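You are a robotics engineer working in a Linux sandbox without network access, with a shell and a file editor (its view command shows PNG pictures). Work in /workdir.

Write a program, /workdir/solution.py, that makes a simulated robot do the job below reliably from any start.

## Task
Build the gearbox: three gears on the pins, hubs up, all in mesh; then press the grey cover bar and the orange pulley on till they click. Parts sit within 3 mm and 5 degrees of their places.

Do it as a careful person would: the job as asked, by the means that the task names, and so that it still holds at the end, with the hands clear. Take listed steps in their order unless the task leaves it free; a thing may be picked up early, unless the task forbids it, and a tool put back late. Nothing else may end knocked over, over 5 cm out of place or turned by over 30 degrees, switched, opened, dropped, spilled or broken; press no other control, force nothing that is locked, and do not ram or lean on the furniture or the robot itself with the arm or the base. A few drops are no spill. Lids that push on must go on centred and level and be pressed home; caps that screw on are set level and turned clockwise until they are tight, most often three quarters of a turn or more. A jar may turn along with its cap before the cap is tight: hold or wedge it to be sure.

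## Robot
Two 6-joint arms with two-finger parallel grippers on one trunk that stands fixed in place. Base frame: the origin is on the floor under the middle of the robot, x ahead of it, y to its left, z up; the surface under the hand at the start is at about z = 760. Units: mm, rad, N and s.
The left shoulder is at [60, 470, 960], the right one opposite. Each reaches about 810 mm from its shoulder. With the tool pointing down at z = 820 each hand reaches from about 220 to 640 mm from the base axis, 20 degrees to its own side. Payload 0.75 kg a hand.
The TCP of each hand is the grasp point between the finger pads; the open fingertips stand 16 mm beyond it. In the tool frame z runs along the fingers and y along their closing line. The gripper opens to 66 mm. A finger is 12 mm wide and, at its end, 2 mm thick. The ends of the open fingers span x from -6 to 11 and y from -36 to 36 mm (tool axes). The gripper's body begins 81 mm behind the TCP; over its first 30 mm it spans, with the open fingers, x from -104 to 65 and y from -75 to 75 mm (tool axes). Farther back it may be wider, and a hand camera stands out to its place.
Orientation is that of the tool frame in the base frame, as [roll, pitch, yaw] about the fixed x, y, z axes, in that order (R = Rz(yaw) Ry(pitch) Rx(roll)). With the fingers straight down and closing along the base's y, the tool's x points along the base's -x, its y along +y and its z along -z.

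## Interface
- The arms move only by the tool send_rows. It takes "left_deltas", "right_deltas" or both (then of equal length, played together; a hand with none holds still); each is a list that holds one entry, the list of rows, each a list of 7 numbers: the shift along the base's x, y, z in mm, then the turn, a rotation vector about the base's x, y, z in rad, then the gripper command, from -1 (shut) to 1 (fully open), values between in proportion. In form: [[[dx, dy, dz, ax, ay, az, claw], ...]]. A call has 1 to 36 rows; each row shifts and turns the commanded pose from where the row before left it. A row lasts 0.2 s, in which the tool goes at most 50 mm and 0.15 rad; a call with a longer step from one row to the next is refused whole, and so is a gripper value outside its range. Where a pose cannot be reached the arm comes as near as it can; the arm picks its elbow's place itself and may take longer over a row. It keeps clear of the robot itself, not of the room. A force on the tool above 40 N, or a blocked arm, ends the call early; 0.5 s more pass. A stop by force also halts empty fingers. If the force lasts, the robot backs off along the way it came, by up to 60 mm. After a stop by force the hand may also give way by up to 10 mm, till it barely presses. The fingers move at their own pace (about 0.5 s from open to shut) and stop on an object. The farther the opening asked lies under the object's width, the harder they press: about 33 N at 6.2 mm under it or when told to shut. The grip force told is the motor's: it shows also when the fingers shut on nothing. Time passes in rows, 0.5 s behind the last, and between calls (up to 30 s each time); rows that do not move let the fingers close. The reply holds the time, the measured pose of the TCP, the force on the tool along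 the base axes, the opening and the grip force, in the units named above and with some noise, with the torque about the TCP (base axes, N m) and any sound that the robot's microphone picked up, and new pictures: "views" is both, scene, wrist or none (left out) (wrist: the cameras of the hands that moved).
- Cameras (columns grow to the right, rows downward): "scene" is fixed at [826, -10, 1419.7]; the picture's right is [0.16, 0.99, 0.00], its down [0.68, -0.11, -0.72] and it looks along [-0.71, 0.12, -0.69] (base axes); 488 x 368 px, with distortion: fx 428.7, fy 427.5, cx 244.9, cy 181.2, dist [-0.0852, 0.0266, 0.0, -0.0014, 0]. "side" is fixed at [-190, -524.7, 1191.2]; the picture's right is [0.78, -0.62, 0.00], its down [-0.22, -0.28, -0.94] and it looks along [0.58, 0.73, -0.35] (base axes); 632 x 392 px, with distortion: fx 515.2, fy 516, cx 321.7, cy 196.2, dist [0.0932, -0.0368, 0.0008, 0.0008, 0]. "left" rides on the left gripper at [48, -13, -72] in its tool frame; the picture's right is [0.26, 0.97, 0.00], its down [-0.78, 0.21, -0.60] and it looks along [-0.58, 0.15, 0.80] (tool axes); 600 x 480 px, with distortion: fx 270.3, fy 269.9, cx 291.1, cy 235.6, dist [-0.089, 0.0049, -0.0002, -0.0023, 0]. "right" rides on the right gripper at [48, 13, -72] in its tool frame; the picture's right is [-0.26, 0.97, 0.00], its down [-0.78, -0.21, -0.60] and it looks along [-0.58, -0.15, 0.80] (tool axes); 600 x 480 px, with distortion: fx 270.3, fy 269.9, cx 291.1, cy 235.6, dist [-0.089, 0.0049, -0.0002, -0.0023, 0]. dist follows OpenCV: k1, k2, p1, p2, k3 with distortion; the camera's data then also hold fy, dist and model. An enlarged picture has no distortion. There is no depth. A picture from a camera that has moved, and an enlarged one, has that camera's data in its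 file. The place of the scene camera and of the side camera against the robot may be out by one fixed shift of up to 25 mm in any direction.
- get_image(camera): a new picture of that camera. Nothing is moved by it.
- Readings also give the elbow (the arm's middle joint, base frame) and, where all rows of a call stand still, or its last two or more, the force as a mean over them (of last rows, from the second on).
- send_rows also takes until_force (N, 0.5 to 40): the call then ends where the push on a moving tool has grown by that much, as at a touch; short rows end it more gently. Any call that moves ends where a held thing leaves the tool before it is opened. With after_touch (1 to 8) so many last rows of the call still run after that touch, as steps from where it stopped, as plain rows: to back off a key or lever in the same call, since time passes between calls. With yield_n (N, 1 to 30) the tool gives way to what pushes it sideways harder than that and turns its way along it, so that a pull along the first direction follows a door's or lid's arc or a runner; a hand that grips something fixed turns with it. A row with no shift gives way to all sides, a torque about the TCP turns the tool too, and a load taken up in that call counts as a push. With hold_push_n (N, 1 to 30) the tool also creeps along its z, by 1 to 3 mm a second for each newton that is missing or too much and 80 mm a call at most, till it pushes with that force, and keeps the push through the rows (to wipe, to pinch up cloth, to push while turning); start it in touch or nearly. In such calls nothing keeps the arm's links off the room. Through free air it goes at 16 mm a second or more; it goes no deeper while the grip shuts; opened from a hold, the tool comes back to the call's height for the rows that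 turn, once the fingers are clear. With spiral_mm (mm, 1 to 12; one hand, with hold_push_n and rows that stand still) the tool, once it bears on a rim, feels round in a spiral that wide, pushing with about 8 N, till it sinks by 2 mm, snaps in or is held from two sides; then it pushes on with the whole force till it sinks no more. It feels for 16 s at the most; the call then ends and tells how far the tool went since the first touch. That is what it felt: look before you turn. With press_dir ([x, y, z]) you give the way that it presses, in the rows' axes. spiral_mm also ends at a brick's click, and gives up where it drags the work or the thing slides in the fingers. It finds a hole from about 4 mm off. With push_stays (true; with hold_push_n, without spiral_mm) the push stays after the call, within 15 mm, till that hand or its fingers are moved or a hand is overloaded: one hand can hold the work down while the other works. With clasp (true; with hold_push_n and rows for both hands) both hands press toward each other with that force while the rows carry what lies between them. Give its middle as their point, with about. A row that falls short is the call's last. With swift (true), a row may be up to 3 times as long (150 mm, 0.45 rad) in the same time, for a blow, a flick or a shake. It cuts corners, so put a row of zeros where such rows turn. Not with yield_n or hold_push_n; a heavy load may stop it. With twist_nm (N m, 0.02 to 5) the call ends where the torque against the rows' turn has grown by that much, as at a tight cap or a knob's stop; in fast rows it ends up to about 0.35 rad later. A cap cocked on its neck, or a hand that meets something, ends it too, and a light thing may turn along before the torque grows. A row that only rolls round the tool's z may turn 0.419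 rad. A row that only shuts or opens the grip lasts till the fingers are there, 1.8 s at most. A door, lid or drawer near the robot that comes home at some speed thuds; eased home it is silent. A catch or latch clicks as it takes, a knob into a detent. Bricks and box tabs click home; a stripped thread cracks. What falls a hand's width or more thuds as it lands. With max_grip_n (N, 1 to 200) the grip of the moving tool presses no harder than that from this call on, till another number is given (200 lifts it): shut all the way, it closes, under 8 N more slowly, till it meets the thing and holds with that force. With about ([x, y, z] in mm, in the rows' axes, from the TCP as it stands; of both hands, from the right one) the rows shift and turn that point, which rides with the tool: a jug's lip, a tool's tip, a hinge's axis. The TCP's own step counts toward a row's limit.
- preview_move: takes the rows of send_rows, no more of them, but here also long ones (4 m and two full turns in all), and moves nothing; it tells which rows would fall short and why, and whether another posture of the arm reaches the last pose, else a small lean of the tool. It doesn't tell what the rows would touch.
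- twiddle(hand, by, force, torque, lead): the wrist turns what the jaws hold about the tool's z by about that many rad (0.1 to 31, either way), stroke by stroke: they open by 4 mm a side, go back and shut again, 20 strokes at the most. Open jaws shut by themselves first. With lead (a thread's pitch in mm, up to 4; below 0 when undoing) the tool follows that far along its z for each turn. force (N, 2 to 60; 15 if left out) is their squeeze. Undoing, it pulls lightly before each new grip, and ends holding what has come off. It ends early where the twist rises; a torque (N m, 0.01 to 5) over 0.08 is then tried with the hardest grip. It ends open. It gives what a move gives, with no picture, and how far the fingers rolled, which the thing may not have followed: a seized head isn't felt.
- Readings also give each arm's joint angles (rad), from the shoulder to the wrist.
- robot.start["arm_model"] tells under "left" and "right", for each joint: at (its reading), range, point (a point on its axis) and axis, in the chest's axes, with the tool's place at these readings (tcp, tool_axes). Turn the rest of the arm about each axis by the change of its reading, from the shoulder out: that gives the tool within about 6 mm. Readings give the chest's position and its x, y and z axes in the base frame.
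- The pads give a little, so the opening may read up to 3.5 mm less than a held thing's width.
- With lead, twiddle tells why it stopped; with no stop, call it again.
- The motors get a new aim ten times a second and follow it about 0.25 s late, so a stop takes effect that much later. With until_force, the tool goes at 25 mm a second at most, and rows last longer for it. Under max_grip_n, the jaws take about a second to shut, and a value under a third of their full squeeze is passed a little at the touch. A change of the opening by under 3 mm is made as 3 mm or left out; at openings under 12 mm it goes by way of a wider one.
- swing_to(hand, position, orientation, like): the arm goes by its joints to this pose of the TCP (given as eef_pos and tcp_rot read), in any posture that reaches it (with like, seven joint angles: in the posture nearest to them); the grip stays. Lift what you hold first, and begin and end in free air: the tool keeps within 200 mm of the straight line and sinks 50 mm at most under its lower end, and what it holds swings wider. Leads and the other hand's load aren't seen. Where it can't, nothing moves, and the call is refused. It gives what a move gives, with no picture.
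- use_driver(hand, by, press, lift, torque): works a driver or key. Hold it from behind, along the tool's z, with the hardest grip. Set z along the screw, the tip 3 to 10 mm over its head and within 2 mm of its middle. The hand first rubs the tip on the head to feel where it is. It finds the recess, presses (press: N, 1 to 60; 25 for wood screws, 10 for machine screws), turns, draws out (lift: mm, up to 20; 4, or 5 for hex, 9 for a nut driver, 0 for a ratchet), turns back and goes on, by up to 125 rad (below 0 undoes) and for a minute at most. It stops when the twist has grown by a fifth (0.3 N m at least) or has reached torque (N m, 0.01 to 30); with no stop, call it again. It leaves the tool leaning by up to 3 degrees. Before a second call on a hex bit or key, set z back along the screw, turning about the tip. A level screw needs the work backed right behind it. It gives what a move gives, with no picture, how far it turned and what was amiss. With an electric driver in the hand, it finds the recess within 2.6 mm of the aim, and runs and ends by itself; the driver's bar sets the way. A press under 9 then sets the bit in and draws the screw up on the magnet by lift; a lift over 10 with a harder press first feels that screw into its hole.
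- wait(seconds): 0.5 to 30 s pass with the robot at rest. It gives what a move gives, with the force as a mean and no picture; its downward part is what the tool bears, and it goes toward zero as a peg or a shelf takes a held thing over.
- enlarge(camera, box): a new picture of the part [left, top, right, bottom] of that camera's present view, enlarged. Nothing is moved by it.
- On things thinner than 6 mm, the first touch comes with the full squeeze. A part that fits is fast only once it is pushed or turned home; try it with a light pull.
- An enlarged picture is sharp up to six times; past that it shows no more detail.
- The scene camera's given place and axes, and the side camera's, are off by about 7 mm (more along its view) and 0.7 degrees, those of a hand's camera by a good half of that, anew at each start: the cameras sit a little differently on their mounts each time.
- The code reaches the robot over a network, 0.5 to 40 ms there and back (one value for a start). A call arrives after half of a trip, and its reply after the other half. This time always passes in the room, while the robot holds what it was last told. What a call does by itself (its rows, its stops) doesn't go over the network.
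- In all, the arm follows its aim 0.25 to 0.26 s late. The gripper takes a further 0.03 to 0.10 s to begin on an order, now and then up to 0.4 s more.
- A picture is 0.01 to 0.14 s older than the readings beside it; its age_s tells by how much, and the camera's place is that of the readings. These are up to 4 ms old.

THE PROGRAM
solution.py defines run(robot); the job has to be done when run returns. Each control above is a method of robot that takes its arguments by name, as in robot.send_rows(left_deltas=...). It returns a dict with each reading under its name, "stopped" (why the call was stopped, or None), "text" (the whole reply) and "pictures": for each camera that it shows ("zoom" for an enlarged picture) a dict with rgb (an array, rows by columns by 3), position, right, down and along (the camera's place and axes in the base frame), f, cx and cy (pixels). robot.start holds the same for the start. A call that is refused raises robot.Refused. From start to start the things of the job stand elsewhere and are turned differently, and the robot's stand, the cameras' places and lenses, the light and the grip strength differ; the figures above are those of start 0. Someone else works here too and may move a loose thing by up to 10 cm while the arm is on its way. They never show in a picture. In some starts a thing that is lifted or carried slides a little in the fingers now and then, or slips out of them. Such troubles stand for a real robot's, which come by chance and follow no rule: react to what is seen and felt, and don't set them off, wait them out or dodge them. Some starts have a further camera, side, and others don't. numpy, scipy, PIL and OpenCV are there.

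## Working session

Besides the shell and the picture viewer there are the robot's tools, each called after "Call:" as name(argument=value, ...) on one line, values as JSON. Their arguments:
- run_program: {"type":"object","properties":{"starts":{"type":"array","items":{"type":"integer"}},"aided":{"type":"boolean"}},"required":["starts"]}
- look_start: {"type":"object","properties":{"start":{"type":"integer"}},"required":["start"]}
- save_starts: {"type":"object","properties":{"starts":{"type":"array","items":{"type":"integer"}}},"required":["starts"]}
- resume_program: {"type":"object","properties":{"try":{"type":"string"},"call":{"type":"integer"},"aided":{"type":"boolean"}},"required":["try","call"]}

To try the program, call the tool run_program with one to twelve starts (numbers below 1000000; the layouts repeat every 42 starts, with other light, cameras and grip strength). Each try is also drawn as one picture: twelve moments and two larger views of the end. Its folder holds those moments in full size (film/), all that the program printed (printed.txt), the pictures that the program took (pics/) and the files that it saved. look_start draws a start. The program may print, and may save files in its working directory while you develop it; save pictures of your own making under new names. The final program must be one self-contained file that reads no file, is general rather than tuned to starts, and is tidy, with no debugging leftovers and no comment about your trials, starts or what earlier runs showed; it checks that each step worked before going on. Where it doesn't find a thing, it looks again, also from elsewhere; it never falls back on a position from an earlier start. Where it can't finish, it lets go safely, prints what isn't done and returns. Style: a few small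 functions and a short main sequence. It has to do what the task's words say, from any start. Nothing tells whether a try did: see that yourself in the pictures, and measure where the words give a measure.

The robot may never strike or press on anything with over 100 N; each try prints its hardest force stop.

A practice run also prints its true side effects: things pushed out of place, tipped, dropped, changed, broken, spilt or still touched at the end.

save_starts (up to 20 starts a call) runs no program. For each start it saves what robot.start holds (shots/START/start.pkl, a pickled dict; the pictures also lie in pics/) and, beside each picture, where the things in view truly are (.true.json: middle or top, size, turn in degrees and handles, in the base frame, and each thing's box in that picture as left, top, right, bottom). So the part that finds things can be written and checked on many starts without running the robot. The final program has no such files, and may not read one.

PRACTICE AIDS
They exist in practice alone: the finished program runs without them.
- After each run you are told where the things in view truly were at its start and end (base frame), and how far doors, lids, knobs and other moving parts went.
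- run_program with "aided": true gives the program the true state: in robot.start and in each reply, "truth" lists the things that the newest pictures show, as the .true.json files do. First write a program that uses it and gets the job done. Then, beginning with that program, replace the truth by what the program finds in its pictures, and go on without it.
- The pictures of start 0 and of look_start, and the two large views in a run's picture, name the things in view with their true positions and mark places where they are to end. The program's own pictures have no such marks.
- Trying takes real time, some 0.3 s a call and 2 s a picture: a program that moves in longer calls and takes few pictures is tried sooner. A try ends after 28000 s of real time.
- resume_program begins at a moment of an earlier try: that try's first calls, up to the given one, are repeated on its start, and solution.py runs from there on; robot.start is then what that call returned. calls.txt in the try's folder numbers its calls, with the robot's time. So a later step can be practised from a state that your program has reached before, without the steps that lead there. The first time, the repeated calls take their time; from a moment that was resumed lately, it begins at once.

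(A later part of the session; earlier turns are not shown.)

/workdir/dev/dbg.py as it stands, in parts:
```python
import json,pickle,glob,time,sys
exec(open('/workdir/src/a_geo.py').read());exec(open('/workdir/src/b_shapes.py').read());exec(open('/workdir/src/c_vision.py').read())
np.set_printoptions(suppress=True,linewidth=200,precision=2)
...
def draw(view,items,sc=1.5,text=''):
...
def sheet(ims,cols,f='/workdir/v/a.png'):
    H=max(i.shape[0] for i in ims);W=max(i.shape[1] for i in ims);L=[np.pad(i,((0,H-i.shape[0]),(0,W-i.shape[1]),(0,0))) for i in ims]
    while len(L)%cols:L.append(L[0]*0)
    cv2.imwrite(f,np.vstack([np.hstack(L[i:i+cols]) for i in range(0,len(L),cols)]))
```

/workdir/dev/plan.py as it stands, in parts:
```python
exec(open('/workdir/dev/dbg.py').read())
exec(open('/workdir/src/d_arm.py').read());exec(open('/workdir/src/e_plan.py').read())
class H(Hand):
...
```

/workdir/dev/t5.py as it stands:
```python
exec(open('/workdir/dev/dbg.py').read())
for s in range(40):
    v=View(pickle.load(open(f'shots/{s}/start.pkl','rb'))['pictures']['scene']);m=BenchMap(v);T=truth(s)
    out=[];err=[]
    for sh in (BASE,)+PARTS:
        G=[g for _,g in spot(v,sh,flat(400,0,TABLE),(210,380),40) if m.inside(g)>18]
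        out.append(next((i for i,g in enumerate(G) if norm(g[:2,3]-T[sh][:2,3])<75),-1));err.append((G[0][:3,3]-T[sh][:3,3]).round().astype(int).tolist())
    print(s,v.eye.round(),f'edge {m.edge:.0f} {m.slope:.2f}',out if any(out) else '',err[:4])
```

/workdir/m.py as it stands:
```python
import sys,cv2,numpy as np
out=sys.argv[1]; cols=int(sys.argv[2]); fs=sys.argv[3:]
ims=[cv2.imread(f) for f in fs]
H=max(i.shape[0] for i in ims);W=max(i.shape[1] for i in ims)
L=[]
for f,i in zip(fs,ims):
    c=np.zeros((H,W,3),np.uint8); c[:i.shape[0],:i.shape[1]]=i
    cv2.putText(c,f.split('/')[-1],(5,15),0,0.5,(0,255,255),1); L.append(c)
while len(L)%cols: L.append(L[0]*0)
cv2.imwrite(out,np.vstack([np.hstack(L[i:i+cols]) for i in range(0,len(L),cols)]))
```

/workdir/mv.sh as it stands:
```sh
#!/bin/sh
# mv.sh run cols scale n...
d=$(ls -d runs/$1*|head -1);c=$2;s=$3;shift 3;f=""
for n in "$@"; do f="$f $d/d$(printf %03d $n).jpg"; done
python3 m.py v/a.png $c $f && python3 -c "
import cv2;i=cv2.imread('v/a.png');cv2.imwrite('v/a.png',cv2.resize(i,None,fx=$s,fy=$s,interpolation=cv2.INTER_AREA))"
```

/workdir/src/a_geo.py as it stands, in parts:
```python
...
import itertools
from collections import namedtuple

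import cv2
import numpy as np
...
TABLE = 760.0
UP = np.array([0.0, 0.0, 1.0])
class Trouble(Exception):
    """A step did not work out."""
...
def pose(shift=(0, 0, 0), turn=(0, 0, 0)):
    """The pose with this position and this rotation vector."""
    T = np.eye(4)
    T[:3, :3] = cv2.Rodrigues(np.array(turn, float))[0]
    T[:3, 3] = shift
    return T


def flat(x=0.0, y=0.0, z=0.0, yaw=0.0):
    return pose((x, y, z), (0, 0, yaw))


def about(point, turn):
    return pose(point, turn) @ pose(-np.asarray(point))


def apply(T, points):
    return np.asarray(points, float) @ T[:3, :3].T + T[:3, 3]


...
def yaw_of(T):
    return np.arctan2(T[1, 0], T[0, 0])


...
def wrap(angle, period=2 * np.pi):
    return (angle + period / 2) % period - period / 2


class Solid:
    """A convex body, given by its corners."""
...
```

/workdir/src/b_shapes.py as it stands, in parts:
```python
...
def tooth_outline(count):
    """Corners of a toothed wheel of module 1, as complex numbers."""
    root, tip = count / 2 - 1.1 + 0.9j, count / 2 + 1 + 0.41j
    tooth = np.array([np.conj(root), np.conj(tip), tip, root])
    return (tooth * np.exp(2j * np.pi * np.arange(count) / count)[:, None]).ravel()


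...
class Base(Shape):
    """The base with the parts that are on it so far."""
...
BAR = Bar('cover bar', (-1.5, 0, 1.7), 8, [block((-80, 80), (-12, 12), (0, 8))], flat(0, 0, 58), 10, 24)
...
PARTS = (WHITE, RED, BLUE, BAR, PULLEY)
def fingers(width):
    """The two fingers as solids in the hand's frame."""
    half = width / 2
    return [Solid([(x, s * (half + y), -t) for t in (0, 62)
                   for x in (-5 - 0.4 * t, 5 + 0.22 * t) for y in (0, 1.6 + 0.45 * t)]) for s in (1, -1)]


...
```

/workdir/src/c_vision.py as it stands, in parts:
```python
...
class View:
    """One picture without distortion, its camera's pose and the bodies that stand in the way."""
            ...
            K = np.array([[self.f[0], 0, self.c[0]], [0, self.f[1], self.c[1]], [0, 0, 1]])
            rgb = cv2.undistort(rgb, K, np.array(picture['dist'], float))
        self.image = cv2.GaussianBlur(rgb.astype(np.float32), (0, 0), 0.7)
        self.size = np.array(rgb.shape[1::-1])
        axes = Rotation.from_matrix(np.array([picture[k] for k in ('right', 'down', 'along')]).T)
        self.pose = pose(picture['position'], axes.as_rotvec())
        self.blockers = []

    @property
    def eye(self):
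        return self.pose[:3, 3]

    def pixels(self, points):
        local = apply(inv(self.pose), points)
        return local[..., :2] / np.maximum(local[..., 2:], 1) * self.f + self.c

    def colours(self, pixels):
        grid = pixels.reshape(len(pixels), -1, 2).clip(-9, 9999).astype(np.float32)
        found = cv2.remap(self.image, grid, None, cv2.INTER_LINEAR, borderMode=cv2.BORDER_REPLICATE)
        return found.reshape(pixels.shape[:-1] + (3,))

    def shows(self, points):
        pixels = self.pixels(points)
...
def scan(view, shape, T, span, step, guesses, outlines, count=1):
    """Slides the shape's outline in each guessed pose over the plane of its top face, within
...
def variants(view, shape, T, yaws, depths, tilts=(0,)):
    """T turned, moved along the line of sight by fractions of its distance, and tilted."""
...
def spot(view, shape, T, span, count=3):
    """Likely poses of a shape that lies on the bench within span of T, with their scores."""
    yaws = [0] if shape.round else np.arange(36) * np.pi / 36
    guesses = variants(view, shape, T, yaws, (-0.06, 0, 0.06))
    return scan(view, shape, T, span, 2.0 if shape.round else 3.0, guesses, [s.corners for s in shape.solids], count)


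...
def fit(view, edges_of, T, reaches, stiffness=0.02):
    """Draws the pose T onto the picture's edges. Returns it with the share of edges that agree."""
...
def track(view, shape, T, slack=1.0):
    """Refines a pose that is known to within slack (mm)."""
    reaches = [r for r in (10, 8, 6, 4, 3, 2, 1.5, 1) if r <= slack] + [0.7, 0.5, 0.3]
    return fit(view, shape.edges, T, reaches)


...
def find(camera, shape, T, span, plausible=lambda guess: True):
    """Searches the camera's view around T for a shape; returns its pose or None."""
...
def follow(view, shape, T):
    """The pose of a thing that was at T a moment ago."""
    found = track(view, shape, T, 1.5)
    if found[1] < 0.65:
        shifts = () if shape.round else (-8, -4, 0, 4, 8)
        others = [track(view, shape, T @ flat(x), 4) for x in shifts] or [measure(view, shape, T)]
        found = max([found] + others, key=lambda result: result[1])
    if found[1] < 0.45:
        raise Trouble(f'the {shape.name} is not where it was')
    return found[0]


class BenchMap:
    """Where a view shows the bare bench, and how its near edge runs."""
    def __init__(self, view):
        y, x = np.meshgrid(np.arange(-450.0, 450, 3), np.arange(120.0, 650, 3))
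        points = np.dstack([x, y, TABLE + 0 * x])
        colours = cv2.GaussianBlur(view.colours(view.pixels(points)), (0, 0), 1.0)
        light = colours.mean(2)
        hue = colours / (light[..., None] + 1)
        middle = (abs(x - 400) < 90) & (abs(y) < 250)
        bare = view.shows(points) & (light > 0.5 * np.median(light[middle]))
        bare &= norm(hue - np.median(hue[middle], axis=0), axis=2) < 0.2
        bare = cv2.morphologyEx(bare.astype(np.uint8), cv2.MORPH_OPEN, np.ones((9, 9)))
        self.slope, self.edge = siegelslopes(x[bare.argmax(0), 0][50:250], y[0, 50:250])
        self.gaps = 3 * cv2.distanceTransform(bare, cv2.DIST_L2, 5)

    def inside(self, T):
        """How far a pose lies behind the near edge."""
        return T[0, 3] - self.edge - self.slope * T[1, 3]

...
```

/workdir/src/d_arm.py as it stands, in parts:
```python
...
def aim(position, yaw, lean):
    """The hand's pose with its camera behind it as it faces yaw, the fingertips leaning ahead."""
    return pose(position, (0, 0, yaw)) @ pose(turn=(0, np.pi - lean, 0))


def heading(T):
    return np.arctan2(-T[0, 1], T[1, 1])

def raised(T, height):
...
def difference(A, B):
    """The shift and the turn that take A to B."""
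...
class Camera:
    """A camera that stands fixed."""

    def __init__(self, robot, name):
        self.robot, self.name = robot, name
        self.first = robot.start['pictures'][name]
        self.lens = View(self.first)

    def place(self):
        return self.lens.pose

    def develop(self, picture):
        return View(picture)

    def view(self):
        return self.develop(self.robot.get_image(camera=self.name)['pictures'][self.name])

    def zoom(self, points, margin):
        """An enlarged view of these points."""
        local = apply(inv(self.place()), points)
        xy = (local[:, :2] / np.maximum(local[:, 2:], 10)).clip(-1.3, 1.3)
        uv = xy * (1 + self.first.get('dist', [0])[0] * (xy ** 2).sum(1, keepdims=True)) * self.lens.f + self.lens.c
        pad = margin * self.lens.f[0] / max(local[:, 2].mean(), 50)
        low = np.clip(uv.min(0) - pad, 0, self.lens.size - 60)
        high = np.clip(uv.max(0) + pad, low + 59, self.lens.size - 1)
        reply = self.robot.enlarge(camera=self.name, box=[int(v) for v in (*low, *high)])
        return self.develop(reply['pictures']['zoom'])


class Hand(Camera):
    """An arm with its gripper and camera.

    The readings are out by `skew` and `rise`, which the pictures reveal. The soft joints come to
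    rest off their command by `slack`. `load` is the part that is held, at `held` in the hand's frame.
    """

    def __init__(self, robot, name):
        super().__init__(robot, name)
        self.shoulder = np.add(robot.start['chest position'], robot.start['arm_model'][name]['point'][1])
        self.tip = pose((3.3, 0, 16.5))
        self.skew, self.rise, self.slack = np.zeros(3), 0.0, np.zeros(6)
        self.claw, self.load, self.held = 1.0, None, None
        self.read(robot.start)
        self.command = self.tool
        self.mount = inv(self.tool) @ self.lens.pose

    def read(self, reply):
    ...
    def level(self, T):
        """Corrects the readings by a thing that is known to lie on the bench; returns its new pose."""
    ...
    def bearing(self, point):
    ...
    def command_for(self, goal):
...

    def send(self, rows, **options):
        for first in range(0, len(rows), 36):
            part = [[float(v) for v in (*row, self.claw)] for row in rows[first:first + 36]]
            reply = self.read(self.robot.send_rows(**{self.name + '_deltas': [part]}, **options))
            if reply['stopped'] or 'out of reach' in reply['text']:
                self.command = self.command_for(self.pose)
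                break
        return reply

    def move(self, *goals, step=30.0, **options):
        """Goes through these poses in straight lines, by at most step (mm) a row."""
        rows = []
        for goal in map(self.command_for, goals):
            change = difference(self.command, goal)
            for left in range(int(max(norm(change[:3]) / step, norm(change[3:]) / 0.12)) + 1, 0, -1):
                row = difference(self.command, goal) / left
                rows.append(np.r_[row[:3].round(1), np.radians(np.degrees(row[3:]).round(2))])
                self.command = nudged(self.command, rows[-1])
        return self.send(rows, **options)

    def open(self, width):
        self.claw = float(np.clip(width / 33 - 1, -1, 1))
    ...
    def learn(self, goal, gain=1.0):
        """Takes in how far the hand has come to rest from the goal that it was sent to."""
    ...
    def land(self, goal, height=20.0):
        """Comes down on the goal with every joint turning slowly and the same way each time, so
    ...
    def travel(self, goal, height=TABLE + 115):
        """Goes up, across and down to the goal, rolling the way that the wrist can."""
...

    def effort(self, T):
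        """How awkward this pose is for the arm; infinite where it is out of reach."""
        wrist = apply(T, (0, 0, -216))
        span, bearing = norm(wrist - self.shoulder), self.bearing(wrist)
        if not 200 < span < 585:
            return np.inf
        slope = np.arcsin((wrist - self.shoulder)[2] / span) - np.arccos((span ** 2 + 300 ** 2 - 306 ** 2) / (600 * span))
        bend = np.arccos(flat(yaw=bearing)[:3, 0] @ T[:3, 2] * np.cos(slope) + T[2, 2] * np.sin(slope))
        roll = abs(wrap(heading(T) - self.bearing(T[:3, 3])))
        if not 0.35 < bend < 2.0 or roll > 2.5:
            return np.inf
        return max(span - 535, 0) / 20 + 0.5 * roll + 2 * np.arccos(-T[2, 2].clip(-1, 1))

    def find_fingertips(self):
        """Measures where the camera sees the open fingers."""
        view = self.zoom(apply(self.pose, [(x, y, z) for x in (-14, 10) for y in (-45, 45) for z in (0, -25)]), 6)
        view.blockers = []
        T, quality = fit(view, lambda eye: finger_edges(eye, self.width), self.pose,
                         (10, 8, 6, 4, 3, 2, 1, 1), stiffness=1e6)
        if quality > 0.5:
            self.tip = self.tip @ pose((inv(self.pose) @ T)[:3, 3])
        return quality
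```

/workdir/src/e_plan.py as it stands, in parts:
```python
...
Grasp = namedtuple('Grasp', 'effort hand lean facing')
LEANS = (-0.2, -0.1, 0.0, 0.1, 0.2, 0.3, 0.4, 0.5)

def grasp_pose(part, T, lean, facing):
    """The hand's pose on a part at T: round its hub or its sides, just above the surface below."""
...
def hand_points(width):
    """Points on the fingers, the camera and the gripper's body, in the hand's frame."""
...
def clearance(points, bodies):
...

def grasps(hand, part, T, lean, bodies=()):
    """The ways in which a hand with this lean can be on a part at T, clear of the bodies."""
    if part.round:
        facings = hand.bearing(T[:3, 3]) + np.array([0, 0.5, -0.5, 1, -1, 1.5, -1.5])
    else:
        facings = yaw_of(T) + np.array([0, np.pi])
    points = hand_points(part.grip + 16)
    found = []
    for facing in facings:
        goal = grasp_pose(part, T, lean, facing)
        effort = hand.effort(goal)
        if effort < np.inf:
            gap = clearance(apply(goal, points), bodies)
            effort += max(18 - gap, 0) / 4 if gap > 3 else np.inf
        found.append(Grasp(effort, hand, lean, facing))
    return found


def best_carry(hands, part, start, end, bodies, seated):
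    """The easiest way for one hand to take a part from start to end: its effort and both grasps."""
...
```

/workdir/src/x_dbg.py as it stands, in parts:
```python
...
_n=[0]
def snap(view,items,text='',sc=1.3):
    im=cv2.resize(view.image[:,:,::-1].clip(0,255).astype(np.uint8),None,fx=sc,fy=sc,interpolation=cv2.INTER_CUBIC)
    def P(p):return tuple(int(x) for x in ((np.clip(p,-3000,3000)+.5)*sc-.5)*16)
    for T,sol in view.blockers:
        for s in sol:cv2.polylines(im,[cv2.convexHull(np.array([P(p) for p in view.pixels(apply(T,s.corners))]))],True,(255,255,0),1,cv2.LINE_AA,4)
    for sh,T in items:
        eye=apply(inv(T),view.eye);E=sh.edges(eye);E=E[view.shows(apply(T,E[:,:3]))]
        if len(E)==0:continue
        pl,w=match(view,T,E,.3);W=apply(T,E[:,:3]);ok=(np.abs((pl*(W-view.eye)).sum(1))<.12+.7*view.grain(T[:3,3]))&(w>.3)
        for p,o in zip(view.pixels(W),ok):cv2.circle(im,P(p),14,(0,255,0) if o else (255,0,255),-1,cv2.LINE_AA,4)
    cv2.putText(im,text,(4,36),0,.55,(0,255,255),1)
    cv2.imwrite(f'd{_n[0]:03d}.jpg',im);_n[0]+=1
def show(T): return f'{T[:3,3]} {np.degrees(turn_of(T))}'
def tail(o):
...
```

```bash
cd /workdir && python3 - <<'EOF'
s=open('src/c_vision.py').read()
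s=s.replace('''    return scan(view, shape, T, span, 2.0 if shape.round else 3.0, guesses, [s.corners for s in shape.solids], count)
''','''    found = scan(view, shape, T, span, 2.0 if shape.round else 3.0, guesses, [s.corners for s in shape.solids], count)
    sights = [apply(G, (0, 0, shape.face)) - view.eye for _, G in found]
    return [(score, pose(sight * (T[2, 3] - G[2, 3]) / sight[2]) @ G) for (score, G), sight in zip(found, sights)]
''')
s=s.replace('''        self.slope, self.edge''','''        _, patches = cv2.connectedComponents(bare)
        bare &= patches == np.bincount(patches[bare > 0], minlength=1).argmax()
        self.slope, self.edge''')
open('src/c_vision.py','w').write(s)
EOF
python3 dev/t5.py | cut -c1-150 | awk 'NR%4==0 || /\[0, /'
cat > src/f_task.py <<'EOF'
# ---------------------------------------------------------------- the job

class Job:
    """The robot's hands and cameras, and where the things were last seen."""

    def __init__(self, robot):
        self.scene = Camera(robot, 'scene')
        self.hands = [Hand(robot, 'left'), Hand(robot, 'right')]
        self.base, self.origin = Base(), None
        self.loose, self.bench = {}, None

    @property
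    def holder(self):
        return next((hand for hand in self.hands if hand.load), None)

    def bodies(self, but):
        return [(self.origin, self.base.solids)] + [(T, part.solids) for part, T in self.loose.items() if part is not but]

    # ---- looking

    def inspect(self, hand, shape, T, lean, facing, span=60):
        """Looks at a thing from close by and returns its pose as this hand measures it."""
        back = (TABLE + 120 - T[2, 3] - shape.face + 25 * np.sin(lean)) / np.cos(lean)
        aside = -100 * hand.side if hand.load else 0
        hand.travel(aim(T[:3, 3] + UP * shape.face, facing, lean) @ pose((25, aside, -back)))
        found = find(hand, shape, T, span)
        if found is None:
            raise Trouble(f'the {shape.name} is not where it was')
        return hand.level(found)

    def glance(self, shape, T, span=60):
        """Inspects a thing with the empty hand that gets there most easily."""
        ways = [(hand.effort(aim(T[:3, 3] + 90 * UP, hand.bearing(T[:3, 3]), lean)), hand, lean)
                for hand in self.hands if not hand.load for lean in LEANS[2:] + (0.65, 0.8)]
        effort, hand, lean = min(ways, key=lambda way: way[0])
        if effort == np.inf:
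            raise Trouble(f'the {shape.name} is out of reach')
        self.park(but=hand)
        return self.inspect(hand, shape, T, lean, hand.bearing(T[:3, 3]), span)

    def search(self, shape, needed):
        """Looks for a thing with the scene camera and, if it is needed now, with the hands' cameras."""
        found = find(self.scene, shape, flat(400, 0, TABLE), (220, 400), lambda T: self.bench.inside(T) > 18)
        for y, x in itertools.product((0, -160, 160, -320, 320), (330, 480)):
            if found is None and needed:
                with suppress(Trouble):
                    found = self.glance(shape, flat(x, y, TABLE), 95)
        if found is None and needed:
            raise Trouble(f'the {shape.name} is nowhere to be seen')
        return found

    def survey(self, wanted):
        """Finds the base and the loose parts anew, with the arms out of the way."""
        self.park()
        self.bench = BenchMap(self.scene.view())
        first = self.origin is None
        self.origin = self.search(self.base, True)
        if first:
            self.scene.shift += self.glance(self.base, self.origin)[:3, 3] - self.origin[:3, 3]
            return self.survey(wanted)
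        lying = [part for part in PARTS if part not in self.base.parts and all(part is not hand.load for hand in self.hands)]
        places = {part: self.search(part, part is wanted) for part in lying}
        self.loose = {part: flat(*T[:2, 3], TABLE, yaw_of(T)) for part, T in places.items() if T is not None}
        self.origin = flat(*self.origin[:2, 3], TABLE, yaw_of(self.origin))

    def watch(self, hand):
        """Measures the held part and the base; returns the part's pose against its seat."""
        hand.see_load()
        view = hand.zoom(apply(self.origin, self.base.corners), 3)
        self.origin = hand.level(follow(view, self.base, self.origin))
        rel = inv(self.origin @ hand.load.seat) @ hand.pose @ hand.held
        log('watch', hand, self, rel)
        return rel

    # ---- handling

    def park(self, but=None):
        for hand in self.hands:
            if hand is not but:
                hand.park()

    def free_spots(self, part):
        """Poses in which the part could lie on the bare bench between the arms, well spread."""
        spots = []
        for x, y in itertools.product(range(250, 440, 15), range(-210, 211, 15)):
            for yaw in [0] if part.round else np.arange(12) * np.pi / 6:
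                T = flat(x, y, TABLE, yaw)
                points = apply(T, part.solids[0].corners[::2] * 0.95 if part.round else np.outer(range(-80, 81, 16), (1, 0, 0)))
                room = min(self.bench.room(points), 40) - (0 if part.round else 12)
                if room > 18:
                    spots.append((min(room, clearance(points, self.bodies(part)) - 12), T))
        chosen = []
        for room, T in sorted(spots, key=lambda spot: abs(spot[1][1, 3]) / 40 - spot[0]):
            if room > 12 and all(norm(T[:2, 3] - S[:2, 3]) > 50 or abs(wrap(yaw_of(T) - yaw_of(S))) > 0.3 for S in chosen):
                chosen.append(T)
        return chosen[:12 if part.round else 48]

    def onward(self, part, T):
        return best_carry(self.hands, part, T, self.origin @ part.seat, self.bodies(part), True)

    def choose_grasp(self, part):
        """The grasp for taking the part to its seat or, failing that, to a spot from which it can be."""
        effort, grasp, _ = self.onward(part, self.loose[part])
        if effort == np.inf:
            ways = [(best_carry(self.hands, part, self.loose[part], T, self.bodies(part), False), T) for T in self.free_spots(part)]
            ways = [(way[0] + min(self.onward(part, T)[0], 50), way[1]) for way, T in ways if way[0] < np.inf]
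            if not ways:
                raise Trouble(f'the {part.name} is out of reach')
            grasp = min(ways, key=lambda way: way[0])[1]
        return grasp

    def pick(self, part):
        _, hand, lean, facing = self.choose_grasp(part)
        log('plan', part.name, hand.name, lean, round(wrap(facing - hand.bearing(self.loose[part][:3, 3])), 1))
        hand.open(66)
        T = self.inspect(hand, part, self.loose[part], lean, facing)
        hand.find_fingertips()
        hand.open(part.grip + 16)
        for height in (part.height + 12, 6, 0, 0, 0, 0):
            goal = raised(grasp_pose(part, T, lean, facing), height)
            hand.land(goal, max(TABLE + part.height + 22 - goal[2, 3], 18))
            T = hand.level(follow(hand.zoom(apply(T, part.corners), 8), part, T))
            hand.learn(goal, 1.0 if height else 0.7)
            miss = (inv(grasp_pose(part, T, lean, facing)) @ hand.pose)[:3, 3]
            log('pick', height, miss.round(1), hand.force)
            if (abs(miss) < (1.5, 2.5, 1.3)).all():
                break
        if (abs(miss) > (3, 4.5, 2.5)).any():
            raise Trouble(f'the hand does not settle on the {part.name}')
        hand.grip(part, T)
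        hand.rise(30)
        hand.see_load()
        return hand

    def put_aside(self, hand):
        """Lays the held part on a free spot from which it is easy to take to its seat."""
        part = hand.load
        ways = [(*hand.placing(T, self.bodies(part)), T) for T in self.free_spots(part)]
        ways = [(effort + min(self.onward(part, T)[0], 50), facing, T) for effort, facing, T in ways if effort < np.inf]
        if not ways:
            raise Trouble(f'there is no room to lay down the {part.name}')
        _, facing, T = min(ways, key=lambda way: way[0])
        log('aside', show(T))
        hand.travel(hand.carrying(raised(T, 60), facing))
        hand.see_load()
        goal = hand.carrying(raised(T, 22), facing)
        hand.land(goal)
        hand.learn(goal)
        hand.move(hand.carrying(raised(T, -7), facing), step=2)
        log('down', show(hand.pose @ hand.held), hand.force)
        hand.let_go(16)

    def enter(self, hand, facing):
        """Brings the held part down on the tips of the pins until its holes have caught them."""
        part = hand.load
        top = max(self.base.height - part.seat[2, 3], part.entry) if part is BAR else part.entry

        def goal_at(height):
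            return hand.carrying(self.origin @ raised(part.seat, height), facing)

        hand.travel(goal_at(top + 22))
        self.watch(hand)
        for height in (top + 14, top + 6):
            goal = goal_at(height)
            hand.land(goal)
            self.watch(hand)
            hand.learn(goal)
        for attempt in range(12):
            goal = goal_at(part.entry - 5)
            hand.land(goal, top - part.entry + 20)
            if self.watch(hand)[2, 3] < part.entry - 2:
                return
            miss = difference(hand.pose, goal)
            hand.rise(top - part.entry + 20)
            hand.slack += miss * (0.5, 0.5, 0, 0.5, 0.5, 0.5)
        raise Trouble(f'the {part.name} does not find its pins')

    def lower(self, hand):
        for _ in range(10):
            gap = self.watch(hand)[2, 3]
            if gap < 1.5:
                return
            hand.rise(-min(gap, 15), 2)
        raise Trouble(f'the {hand.load.name} does not go down')

    def press(self, hand):
        for _ in range(12):
            reply = hand.rise(-3, 1)
            log('press', tail(reply), [k for k in reply if 'sound' in k])
            gap = self.watch(hand)[2, 3]
            if hand.force[2] > 30 or gap < -3:
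                break

    def mount(self, hand, facing):
        part = hand.load
        self.origin = self.inspect(hand, self.base, self.origin, hand.lean, facing)
        self.enter(hand, facing)
        self.lower(hand) if part.teeth else self.press(hand)
        lean = hand.lean
        hand.let_go(8)
        self.base = Base(self.base.parts + (part,))
        hand.open(66)
        self.origin = self.inspect(hand, self.base, self.origin, lean, facing, 20)
        T = self.origin @ part.seat
        T = follow(hand.zoom(apply(T, part.corners), 14), part, T)
        log('placed', part.name, show(inv(self.origin @ part.seat) @ T))

    def fit_part(self, part):
        for _ in range(5):
            try:
                self.survey(part)
                hand = self.holder or self.pick(part)
                effort, facing = hand.placing(self.origin @ part.seat)
                if effort < np.inf:
                    return self.mount(hand, facing)
                self.put_aside(hand)
            except Trouble as trouble:
                print('trouble:', trouble)
                if not isinstance(trouble, Trouble) or STOP:
                    raise
        raise Trouble(f'the {part.name} is not on')


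def run(robot):
    job = Job(robot)
    debug_start(robot, job)
    try:
        for part in PARTS:
            job.fit_part(part)
    except Trouble as trouble:
        print('not done:', trouble)
        return
    job.park()


EOF
python3 - <<'EOF'
s=open('/workdir/src/a_geo.py').read()
s=s.replace("from collections import namedtuple\n","from collections import namedtuple\nfrom contextlib import suppress\n")
open('/workdir/src/a_geo.py','w').write(s)
s=open('/workdir/src/d_arm.py').read()
s=s.replace('''    """A camera that stands fixed."""''','''    """A camera that stands fixed, `shift` away from where it is said to be."""''')
s=s.replace('''        self.lens = View(self.first)

    def place(self):
        return self.lens.pose

    def develop(self, picture):
        return View(picture)
''','''        self.lens = View(self.first)
        self.shift = np.zeros(3)

    def place(self):
        return pose(self.shift) @ self.lens.pose

    def develop(self, picture):
        view = View(picture)
        view.pose = pose(self.shift) @ view.pose
        return view
''')
s=s.replace('''        self.tip = pose((3.3, 0, 16.5))
''','''        self.side = np.sign(self.shoulder[1])
        self.tip, self.tip_quality = pose((3.3, 0, 16.5)), 0.5
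''')
s=s.replace("self.rise","self.lift").replace("`skew` and `rise`","`skew` and `lift`")
s=s.replace('''    def place(self):
        return self.pose @ inv(self.tip) @ self.mount
''','''    @property
    def lean(self):
        return np.arcsin(flat(yaw=heading(self.pose))[:3, 0] @ self.pose[:3, 2])

    def place(self):
        return self.pose @ inv(self.tip) @ self.mount
''')
s=s.replace('''                self.command = self.command_for(self.pose)
                break
        return reply
''','''                self.command = self.command_for(self.pose)
                log('STOP', tail(reply))
                break
        if self.load and self.width < self.load.grip - 6:
            part, self.load = self.load, None
            raise Trouble(f'the {part.name} is not in the hand')
        return reply
''')
s=s.replace('''    def move(self, *goals, step=30.0, **options):
        """Goes through these poses in straight lines, by at most step (mm) a row."""
        rows = []
        for goal in map(self.command_for, goals):
''','''    def move(self, *goals, step=30.0):
        """Goes through these poses in straight lines, by at most step (mm) a row."""
        return self.steer([self.command_for(goal) for goal in goals], step)

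    def rise(self, height, step=8.0):
        """Goes straight up or down from the last command."""
        return self.steer([raised(self.command, height)], step)

    def steer(self, commands, step):
        rows = []
        for goal in commands:
''').replace("        return self.send(rows, **options)\n\n    def open","        return self.send(rows)\n\n    def open").replace("def send(self, rows, **options)","def send(self, rows)").replace("[part]}, **options))","[part]}))")
s=s.replace('''    def effort(self, T):''','''    def park(self):
        goal = aim((260, 370 * self.side, 980), -0.5 * self.side, max(self.lean, 0) if self.load else 0)
        if norm(difference(self.pose, goal)[:3]) > 30:
            self.travel(goal)

    def effort(self, T, reach=582):''').replace("200 < span < 585","200 < span < reach")
s=s.replace('''        if quality > 0.5:
            self.tip = self.tip @ pose((inv(self.pose) @ T)[:3, 3])
        return quality
''','''        if quality > self.tip_quality:
            self.tip, self.tip_quality = self.tip @ pose((inv(self.pose) @ T)[:3, 3]), quality
        log('fingers', round(quality, 2), self.tip[:3, 3].round(1))

    def grip(self, part, T):
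        """Shuts on the part at T, which comes to the middle between the fingers."""
        self.load, self.held = part, inv(self.pose) @ T
        self.held[1, 3] = 0
        self.open(0)

    def let_go(self, by):
        part, self.load = self.load, None
        self.open(part.grip + by)
        self.rise(40)

    def see_load(self):
        """Measures anew where the held part sits between the fingers."""
        view = self.zoom(apply(self.pose @ self.held, self.load.corners), 5)
        view.blockers.pop()
        self.held = inv(self.pose) @ follow(view, self.load, self.pose @ self.held)

    def carrying(self, T, facing):
        """The hand's pose that has its load at T; a round load is turned so that the hand faces as asked."""
        goal = T @ inv(self.held)
        return about(T[:3, 3], UP * wrap(facing - heading(goal))) @ goal if self.load.round else goal

    def placing(self, T, bodies=()):
        """The least effort of having the load at T, and the way that the hand then faces."""
        goals = [self.carrying(T, self.bearing(T[:3, 3]) + turn) for turn in TURNS]
        points = hand_points(self.load.grip + 16)
        return min((self.effort(goal, 595) + crowding(apply(goal, points), bodies), heading(goal)) for goal in goals)
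''')
open('/workdir/src/d_arm.py','w').write(s)
s=open('/workdir/src/e_plan.py').read()
s=s.replace('''def grasps(hand''','''def crowding(points, bodies):
    """The effort that the bodies near these points add; infinite where they would be hit."""
    gap = clearance(points, bodies)
    return max(18 - gap, 0) / 4 if gap > 3 else np.inf


def grasps(hand''')
s=s.replace('''            gap = clearance(apply(goal, points), bodies)
            effort += max(18 - gap, 0) / 4 if gap > 3 else np.inf
''','''            effort += crowding(apply(goal, points), bodies)
''')
s=s.replace("np.array([0, 0.5, -0.5, 1, -1, 1.5, -1.5])","TURNS").replace("LEANS = (-0.2","TURNS = np.array([0, 0.5, -0.5, 1, -1, 1.5, -1.5])\nLEANS = (-0.2")
open('/workdir/src/e_plan.py','w').write(s)
s=open('/workdir/src/x_dbg.py').read()
s=s.replace("    cv2.imwrite(f'd{_n[0]:03d}.jpg',im);_n[0]+=1","    cv2.imwrite(f'd{_n[0]:03d}.jpg',im);_n[0]+=1")
s+='''
STOP=True
_q=[];_G={}
def log(kind,*a):
    if kind=='watch':
        hand,job,rel=a;B=job.origin;r=flat(yaw=yaw_of(B)-hand.bearing(B[:3,3]))[:3,:3]@rel[:3,3]
        a=('rel',r.round(1),np.degrees(rel[:2,2]).round(1),f'yaw {np.degrees(yaw_of(rel)):.1f} F',hand.force)
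    print(f'c{_G["calls"]} #{_n[0]-1}',kind,*a,'q',' '.join(f'{q:.2f}' for q in _q[-8:]));_q.clear()
def keep(view,shape,T0,T,q,kind):
    pickle.dump(dict(jpg=cv2.imencode('.jpg',view.raw,[1,97])[1],f=view.f,c=view.c,pose=view.pose,blockers=[(B,[s.corners for s in S]) for B,S in view.blockers],name=shape.name,parts=len(getattr(shape,'parts',())),T0=T0,T=T,q=q,kind=kind),open(f'k{_n[0]:03d}.pkl','wb'))
    snap(view,[(shape,T)],f'{kind} {shape.name} {q:.2f}',1);_q.append(q)
_init=View.__init__
def _vinit(s,p):
    _init(s,p);s.raw=np.ascontiguousarray(p['rgb'])
    if 'dist' in p:s.raw=cv2.undistort(s.raw,np.array([[s.f[0],0,s.c[0]],[0,s.f[1],s.c[1]],[0,0,1]]),np.array(p['dist'],float))
View.__init__=_vinit
_measure,_follow=measure,follow
def measure(view,shape,T):
    r=_measure(view,shape,T)
    if not _G.get('in'):keep(view,shape,T,*r,'measure')
    return r
def follow(view,shape,T):
    _G['in']=1
    try:r=_follow(view,shape,T);keep(view,shape,T,r,fit(view,shape.edges,r,[.3])[1],'follow');return r
    except Trouble:keep(view,shape,T,T,0,'lost');raise
    finally:_G['in']=0
def debug_start(robot,job):
    _G['calls']=0
    class P:
        start=robot.start;Refused=robot.Refused
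        def __getattr__(s,k):
            def f(**kw):
                _G['calls']+=1;o=getattr(robot,k)(**kw)
                if k=='send_rows' and len(tail(o))>16:print(f'c{_G["calls"]}',tail(o))
                return o
            return f
    for c in [job.scene]+job.hands:c.robot=P()
'''
open('/workdir/src/x_dbg.py','w').write(s)
EOF
./mk.sh x_dbg.py
```

```text
3 [ -51. -435. 1354.] edge 258 0.00  [[24, 15, 0], [19, 19, 0], [25, 19, 0], [20, 7, 0]]
4 [ 507. -562. 1442.] edge 175 0.05 [0, 1, 0, 0, 0, 0] [[-36, -8, 0], [215, 89, 0], [-39, -8, 0], [-31, 10, 0]]
7 [ 694.  138. 1547.] edge 207 0.00  [[13, 2, 0], [10, 13, 0], [6, -4, 0], [10, -9, 0]]
11 [ -29.  412. 1537.] edge 210 -0.02 [0, 1, 0, 0, 0, 0] [[17, -4, 0], [-83, 359, 0], [9, -13, 0], [14, -18, 0]]
15 [ 553. -531. 1397.] edge 189 0.01  [[-6, 3, 0], [-5, 3, 0], [-9, -1, 0], [-6, -5, 0]]
19 [ -13.  336. 1552.] edge 291 0.00  [[0, 3, 0], [-2, 8, 0], [4, -7, 0], [-2, -10, 0]]
23 [ 739.  207. 1572.] edge 315 -0.01  [[21, 17, 0], [11, 22, 0], [11, 6, 0], [17, 9, 0]]
27 [ 727. -244. 1493.] edge 249 0.03  [[5, 1, 0], [0, 6, 0], [-1, 9, 0], [-2, 3, 0]]
31 [ 784. -118. 1542.] edge 300 0.00  [[3, -12, 0], [-3, -3, 0], [4, -20, 0], [-3, -19, 0]]
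35 [ 840. -285. 1319.] edge 201 0.00  [[2, 1, 0], [1, 22, 0], [1, 4, 0], [-3, 3, 0]]
36 [ -96.  330. 1522.] edge 228 0.00 [0, 1, 0, 0, 0, 0] [[26, -28, 0], [80, 486, 0], [26, -27, 0], [26, -32, 0]]
39 [ 784.   12. 1510.] edge 174 0.00  [[-15, -2, 0], [-16, 5, 0], [-14, 0, 0], [-15, -3, 0]]
```

Call:
run_program(starts=[0], aided=true)

```text
start 0: the program ran to its end; ended at 145 s after 151 calls; force stops 0; side effects: none; picture: runs/017_start0/film.png
truly, at the start (base frame, mm): gearbox base middle [349.0, 6.0, 794.0], turned -108.0 degrees; white gear middle [283.0, -140.0, 768.0], turned 37.0 degrees; red gear middle [411.0, 170.0, 768.0], turned 39.0 degrees; blue gear middle [408.0, 276.0, 776.0], turned 179.0 degrees; cover bar middle [255.0, 77.0, 764.0], turned -92.0 degrees; pulley middle [433.0, -122.0, 766.0], turned 89.0 degrees; green practice board middle [495.0, 15.0, 774.0], turned -90.0 degrees; steel board holder middle [495.0, 15.0, 767.0], turned -90.0 degrees; soldering iron middle [561.0, -105.0, 799.0], turned -90.0 degrees; soldering iron rest middle [560.0, -90.0, 783.0], turned -90.0 degrees; tester contact spring middle [521.0, 232.0, 785.0], slid to -0.0 (shut 0.0, open 2.0); first bay contact spring middle [576.0, 80.0, 791.0], slid to -0.0 (shut 0.0, open 2.0); test button middle [526.0, 188.0, 780.0], slid to -0.0 (shut 0.0, open 2.0); yellow battery tester middle [545.0, 205.0, 774.0], turned -94.0 degrees; white battery charger middle [620.0, 65.0, 777.0], turned -88.0 degrees; yellow bell button middle [552.0, 373.0, 779.0], slid to -0.0 (shut 0.0, open 2.0)
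truly, at the end (base frame, mm): gearbox base middle [349.0, 6.0, 794.0], turned -108.0 degrees; white gear middle [357.0, 33.0, 800.0], turned 37.0 degrees; red gear middle [339.0, 143.0, 768.0], turned 39.0 degrees; blue gear middle [408.0, 276.0, 776.0], turned 179.0 degrees; cover bar middle [255.0, 77.0, 764.0], turned -92.0 degrees; pulley middle [433.0, -122.0, 766.0], turned 89.0 degrees; test button middle [526.0, 188.0, 780.0], slid to -0.0 (shut 0.0, open 2.0); tester contact spring middle [521.0, 232.0, 785.0], slid to -0.0 (shut 0.0, open 2.0); yellow battery tester middle [545.0, 205.0, 774.0], turned -94.0 degrees; green practice board middle [495.0, 15.0, 774.0], turned -90.0 degrees; steel board holder middle [495.0, 15.0, 767.0], turned -90.0 degrees; first bay contact spring middle [576.0, 80.0, 791.0], slid to -0.0 (shut 0.0, open 2.0); white battery charger middle [620.0, 65.0, 777.0], turned -88.0 degrees; yellow bell button middle [552.0, 373.0, 779.0], slid to -0.0 (shut 0.0, open 2.0); yellow propeller middle [650.0, 320.0, 806.0], turned to -0.0 degrees (shut 0.0, open 360.0); servo dial middle [552.0, 420.0, 790.0], turned to 0.0 degrees (shut 0.0, open 180.0)
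truly, parts that move: tester contact spring slides from 0 (shut) to 2 (open) mm: -0 at the start, -0 to -0 on the way, -0 at the end; first bay contact spring slides from 0 (shut) to 2 (open) mm: -0 at the start, -0 to -0 on the way, -0 at the end; test button slides from 0 (shut) to 2 (open) mm: -0 at the start, -0 to -0 on the way, -0 at the end; yellow bell button slides from 0 (shut) to 2 (open) mm: -0 at the start, -0 to -0 on the way, -0 at the end; servo dial turns from 0 (shut) to 180 (open) degrees: 0 at the start, 0 to 0 on the way, 0 at the end; motor switch slides from 0 (shut) to 12 (open) mm: 0 at the start, 0 to 0 on the way, 0 at the end; board power switch slides from 0 (shut) to 12 (open) mm: 0 at the start, 0 to 0 on the way, 0 at the end; second bay contact spring slides from 0 (shut) to 2 (open) mm: -0 at the start, -0 to -0 on the way, -0 at the end
c47 #25 plan white gear right 0.2 0.0 q 0.09 0.07 0.13 0.12 0.12 0.09 1.00 0.98
c52 #26 fingers 1.0 [ 7.8 -0.5 13.9] q 0.79
c55 #27 pick 28.0 [ -6.8   5.  -35.7] [0.6 1.2 2.7] q 0.85
c57 #28 pick 6 [ 1.3  1.5 -4.8] [-2.7 -1.8  2.2] q 0.90
c59 #29 pick 0 [-1.2 -0.3  0.5] [-0.7 -1.5  3.1] q 0.91
c68 #33 watch rel [ 5.6  2.9 49.5] [-0.5 -0.7] yaw 110.4 F [2.  2.7 2.5] q 0.83 0.68 0.87 0.81
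c71 #35 watch rel [ 1.6  0.  42. ] [-0.5  0.5] yaw 110.5 F [0.8 1.8 2.1] q 0.89 0.79
c74 #37 watch rel [-0.1  0.5 39.4] [ 0.4 -0.4] yaw 110.7 F [1.1 1.8 2.2] q 0.92 0.79
c77 #39 watch rel [ 0.8 -1.1 31.8] [ 1.1 -0.1] yaw 110.9 F [-2.4 -3.8  6.9] q 0.92 0.77
c81 #41 watch rel [ 0.   0.1 26.3] [ 0.4 -0. ] yaw 110.9 F [1.  0.9 2.7] q 0.85 0.78
c83 #43 watch rel [-0.   0.1 26.2] [ 0.4 -0. ] yaw 110.9 F [1.  0.9 2.7] q 0.89 0.76
c86 #45 watch rel [-0.6  0.2 10.3] [0.7 0.2] yaw 110.9 F [-2.  -3.4  2. ] q 0.82 0.78
c89 #47 watch rel [-0.5  0.2  1.1] [0.8 0.4] yaw 111.1 F [-0.9 -0.7  2.1] q 0.82 0.75
c96 #49 placed white gear [ 0.85 -0.43  1.2 ] [-0.01 -0.01 -2.07] q 0.69 0.80
c143 #77 plan red gear left 0.1 0.0 q 0.07 0.90 0.13 0.11 0.11 0.13 1.00 0.98
c148 #78 fingers 0.75 [ 7.9 -3.5  8.7] q 0.93
trouble: the red gear is not where it was
not done: the red gear is not where it was
```

```bash
cd /workdir && ./mv.sh 017 6 .5 $(seq 0 29)
```

```text
(no output)
```

View /workdir/v/a.png

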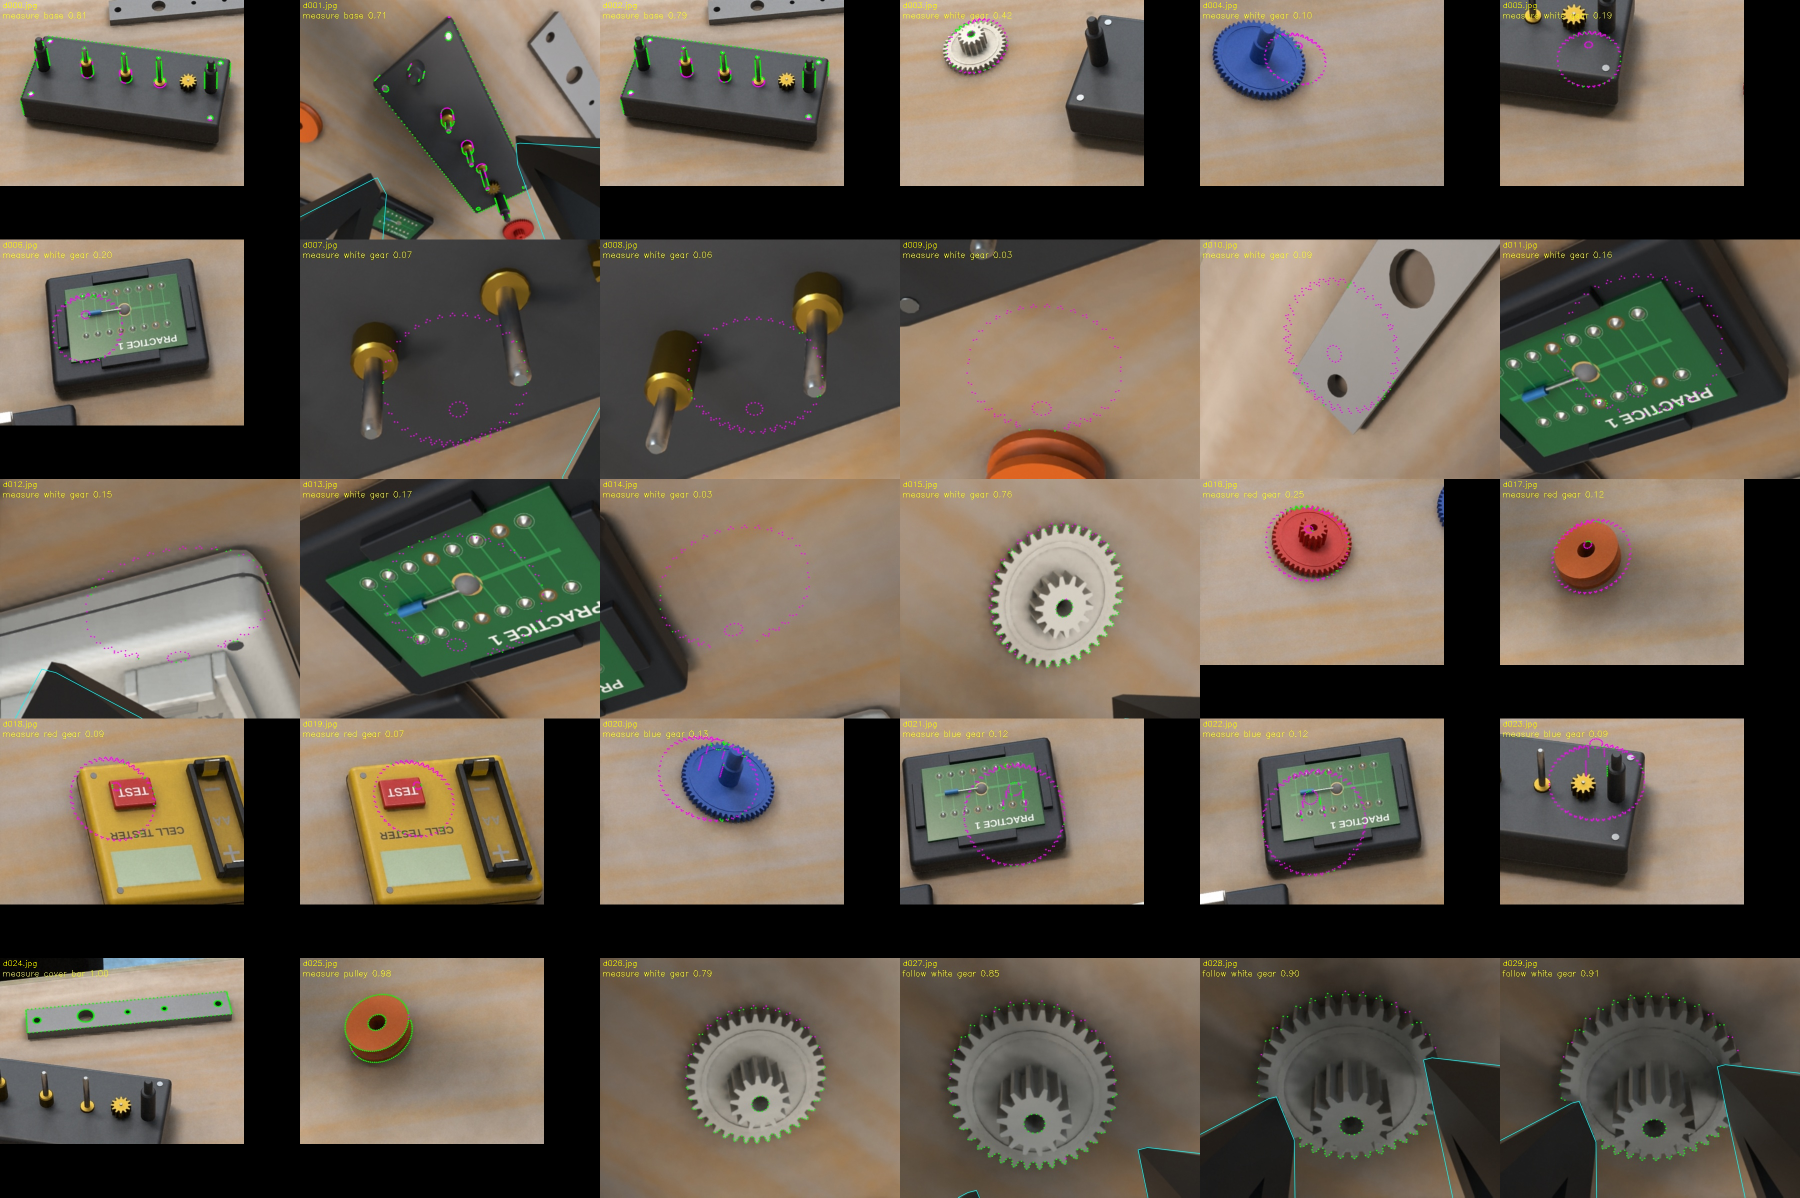

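```bash
cd /workdir && cat >> dev/dbg.py <<'EOF'
def loadk(f):
    k=pickle.load(open(f,'rb'));v=View.__new__(View);rgb=cv2.imdecode(k['jpg'],1)
    v.f,v.c,v.pose=k['f'],k['c'],k['pose'];v.image=cv2.GaussianBlur(rgb.astype(np.float32),(0,0),.7);v.size=np.array(rgb.shape[1::-1])
    v.blockers=[(B,[Solid(c) for c in S]) for B,S in k['blockers']]
    sh=Base(PARTS[:k['parts']]) if k['name']=='base' else {p.name:p for p in PARTS}[k['name']]
    return v,sh,k
def K(run,n):return loadk(glob.glob(f'/workdir/runs/{run:03d}_*/k{n:03d}.pkl')[0])
EOF
cat > dev/t6.py <<'EOF'
exec(open('/workdir/dev/dbg.py').read())
ims=[]
for n in (3,16,20):
    v,sh,k=K(17,n);T=k['T0'];ims.append(draw(v,[(sh,T)],1))
    c=tooth_outline(sh.teeth);O=[np.c_[c.real,c.imag,z+0*c.real] for z in (5,)]
    O2=[np.c_[c.real,c.imag,z+0*c.real] for z in np.linspace(0,5,6)]+[s.corners for s in sh.solids[1:]]
    for o in (O,O2):
        t=time.time();g=variants(v,sh,T,np.arange(4)*np.pi/2/sh.teeth,np.arange(-.09,.1,.03),(-.06,0,.06))
        f=scan(v,sh,T,6,.35,g,o,3);r=[track(v,sh,G,1) for _,G in f];print(n,[(round(s,2),(G[:3,3]-T[:3,3]).round().tolist(),round(q[1],2)) for (s,G),q in zip(f,r)],time.time()-t)
        ims.append(draw(v,[(sh,max(r,key=lambda x:x[1])[0])],1))
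sheet(ims,3)
EOF
python3 dev/t6.py
```

```text
3 [(np.float64(0.39), [13.0, -1.0, 20.0], np.float64(0.35)), (np.float64(0.36), [-22.0, -10.0, -20.0], np.float64(0.29)), (np.float64(0.26), [-18.0, -10.0, -20.0], np.float64(0.24))] 0.1389179229736328
3 [(np.float64(0.3), [-38.0, -14.0, -39.0], np.float64(0.39)), (np.float64(0.26), [-20.0, -10.0, -20.0], np.float64(0.37)), (np.float64(0.21), [-6.0, -4.0, 0.0], np.float64(0.3))] 0.1763927936553955
16 [(np.float64(0.25), [15.0, 1.0, 20.0], np.float64(0.22)), (np.float64(0.23), [-24.0, 15.0, -39.0], np.float64(0.17)), (np.float64(0.22), [-8.0, 11.0, -20.0], np.float64(0.09))] 0.18098807334899902
16 [(np.float64(0.25), [38.0, -8.0, 59.0], np.float64(0.17)), (np.float64(0.23), [-35.0, 20.0, -59.0], np.float64(0.11)), (np.float64(0.23), [11.0, 1.0, 20.0], np.float64(0.2))] 0.19035911560058594
20 [(np.float64(0.09), [22.0, -9.0, 39.0], np.float64(0.11)), (np.float64(0.08), [-24.0, 21.0, -39.0], np.float64(0.1)), (np.float64(0.08), [42.0, -17.0, 59.0], np.float64(0.08))] 0.19323229789733887
20 [(np.float64(0.09), [1.0, 5.0, 0.0], np.float64(0.1)), (np.float64(0.09), [-22.0, 21.0, -39.0], np.float64(0.11)), (np.float64(0.09), [19.0, -10.0, 39.0], np.float64(0.12))] 0.22126269340515137
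```

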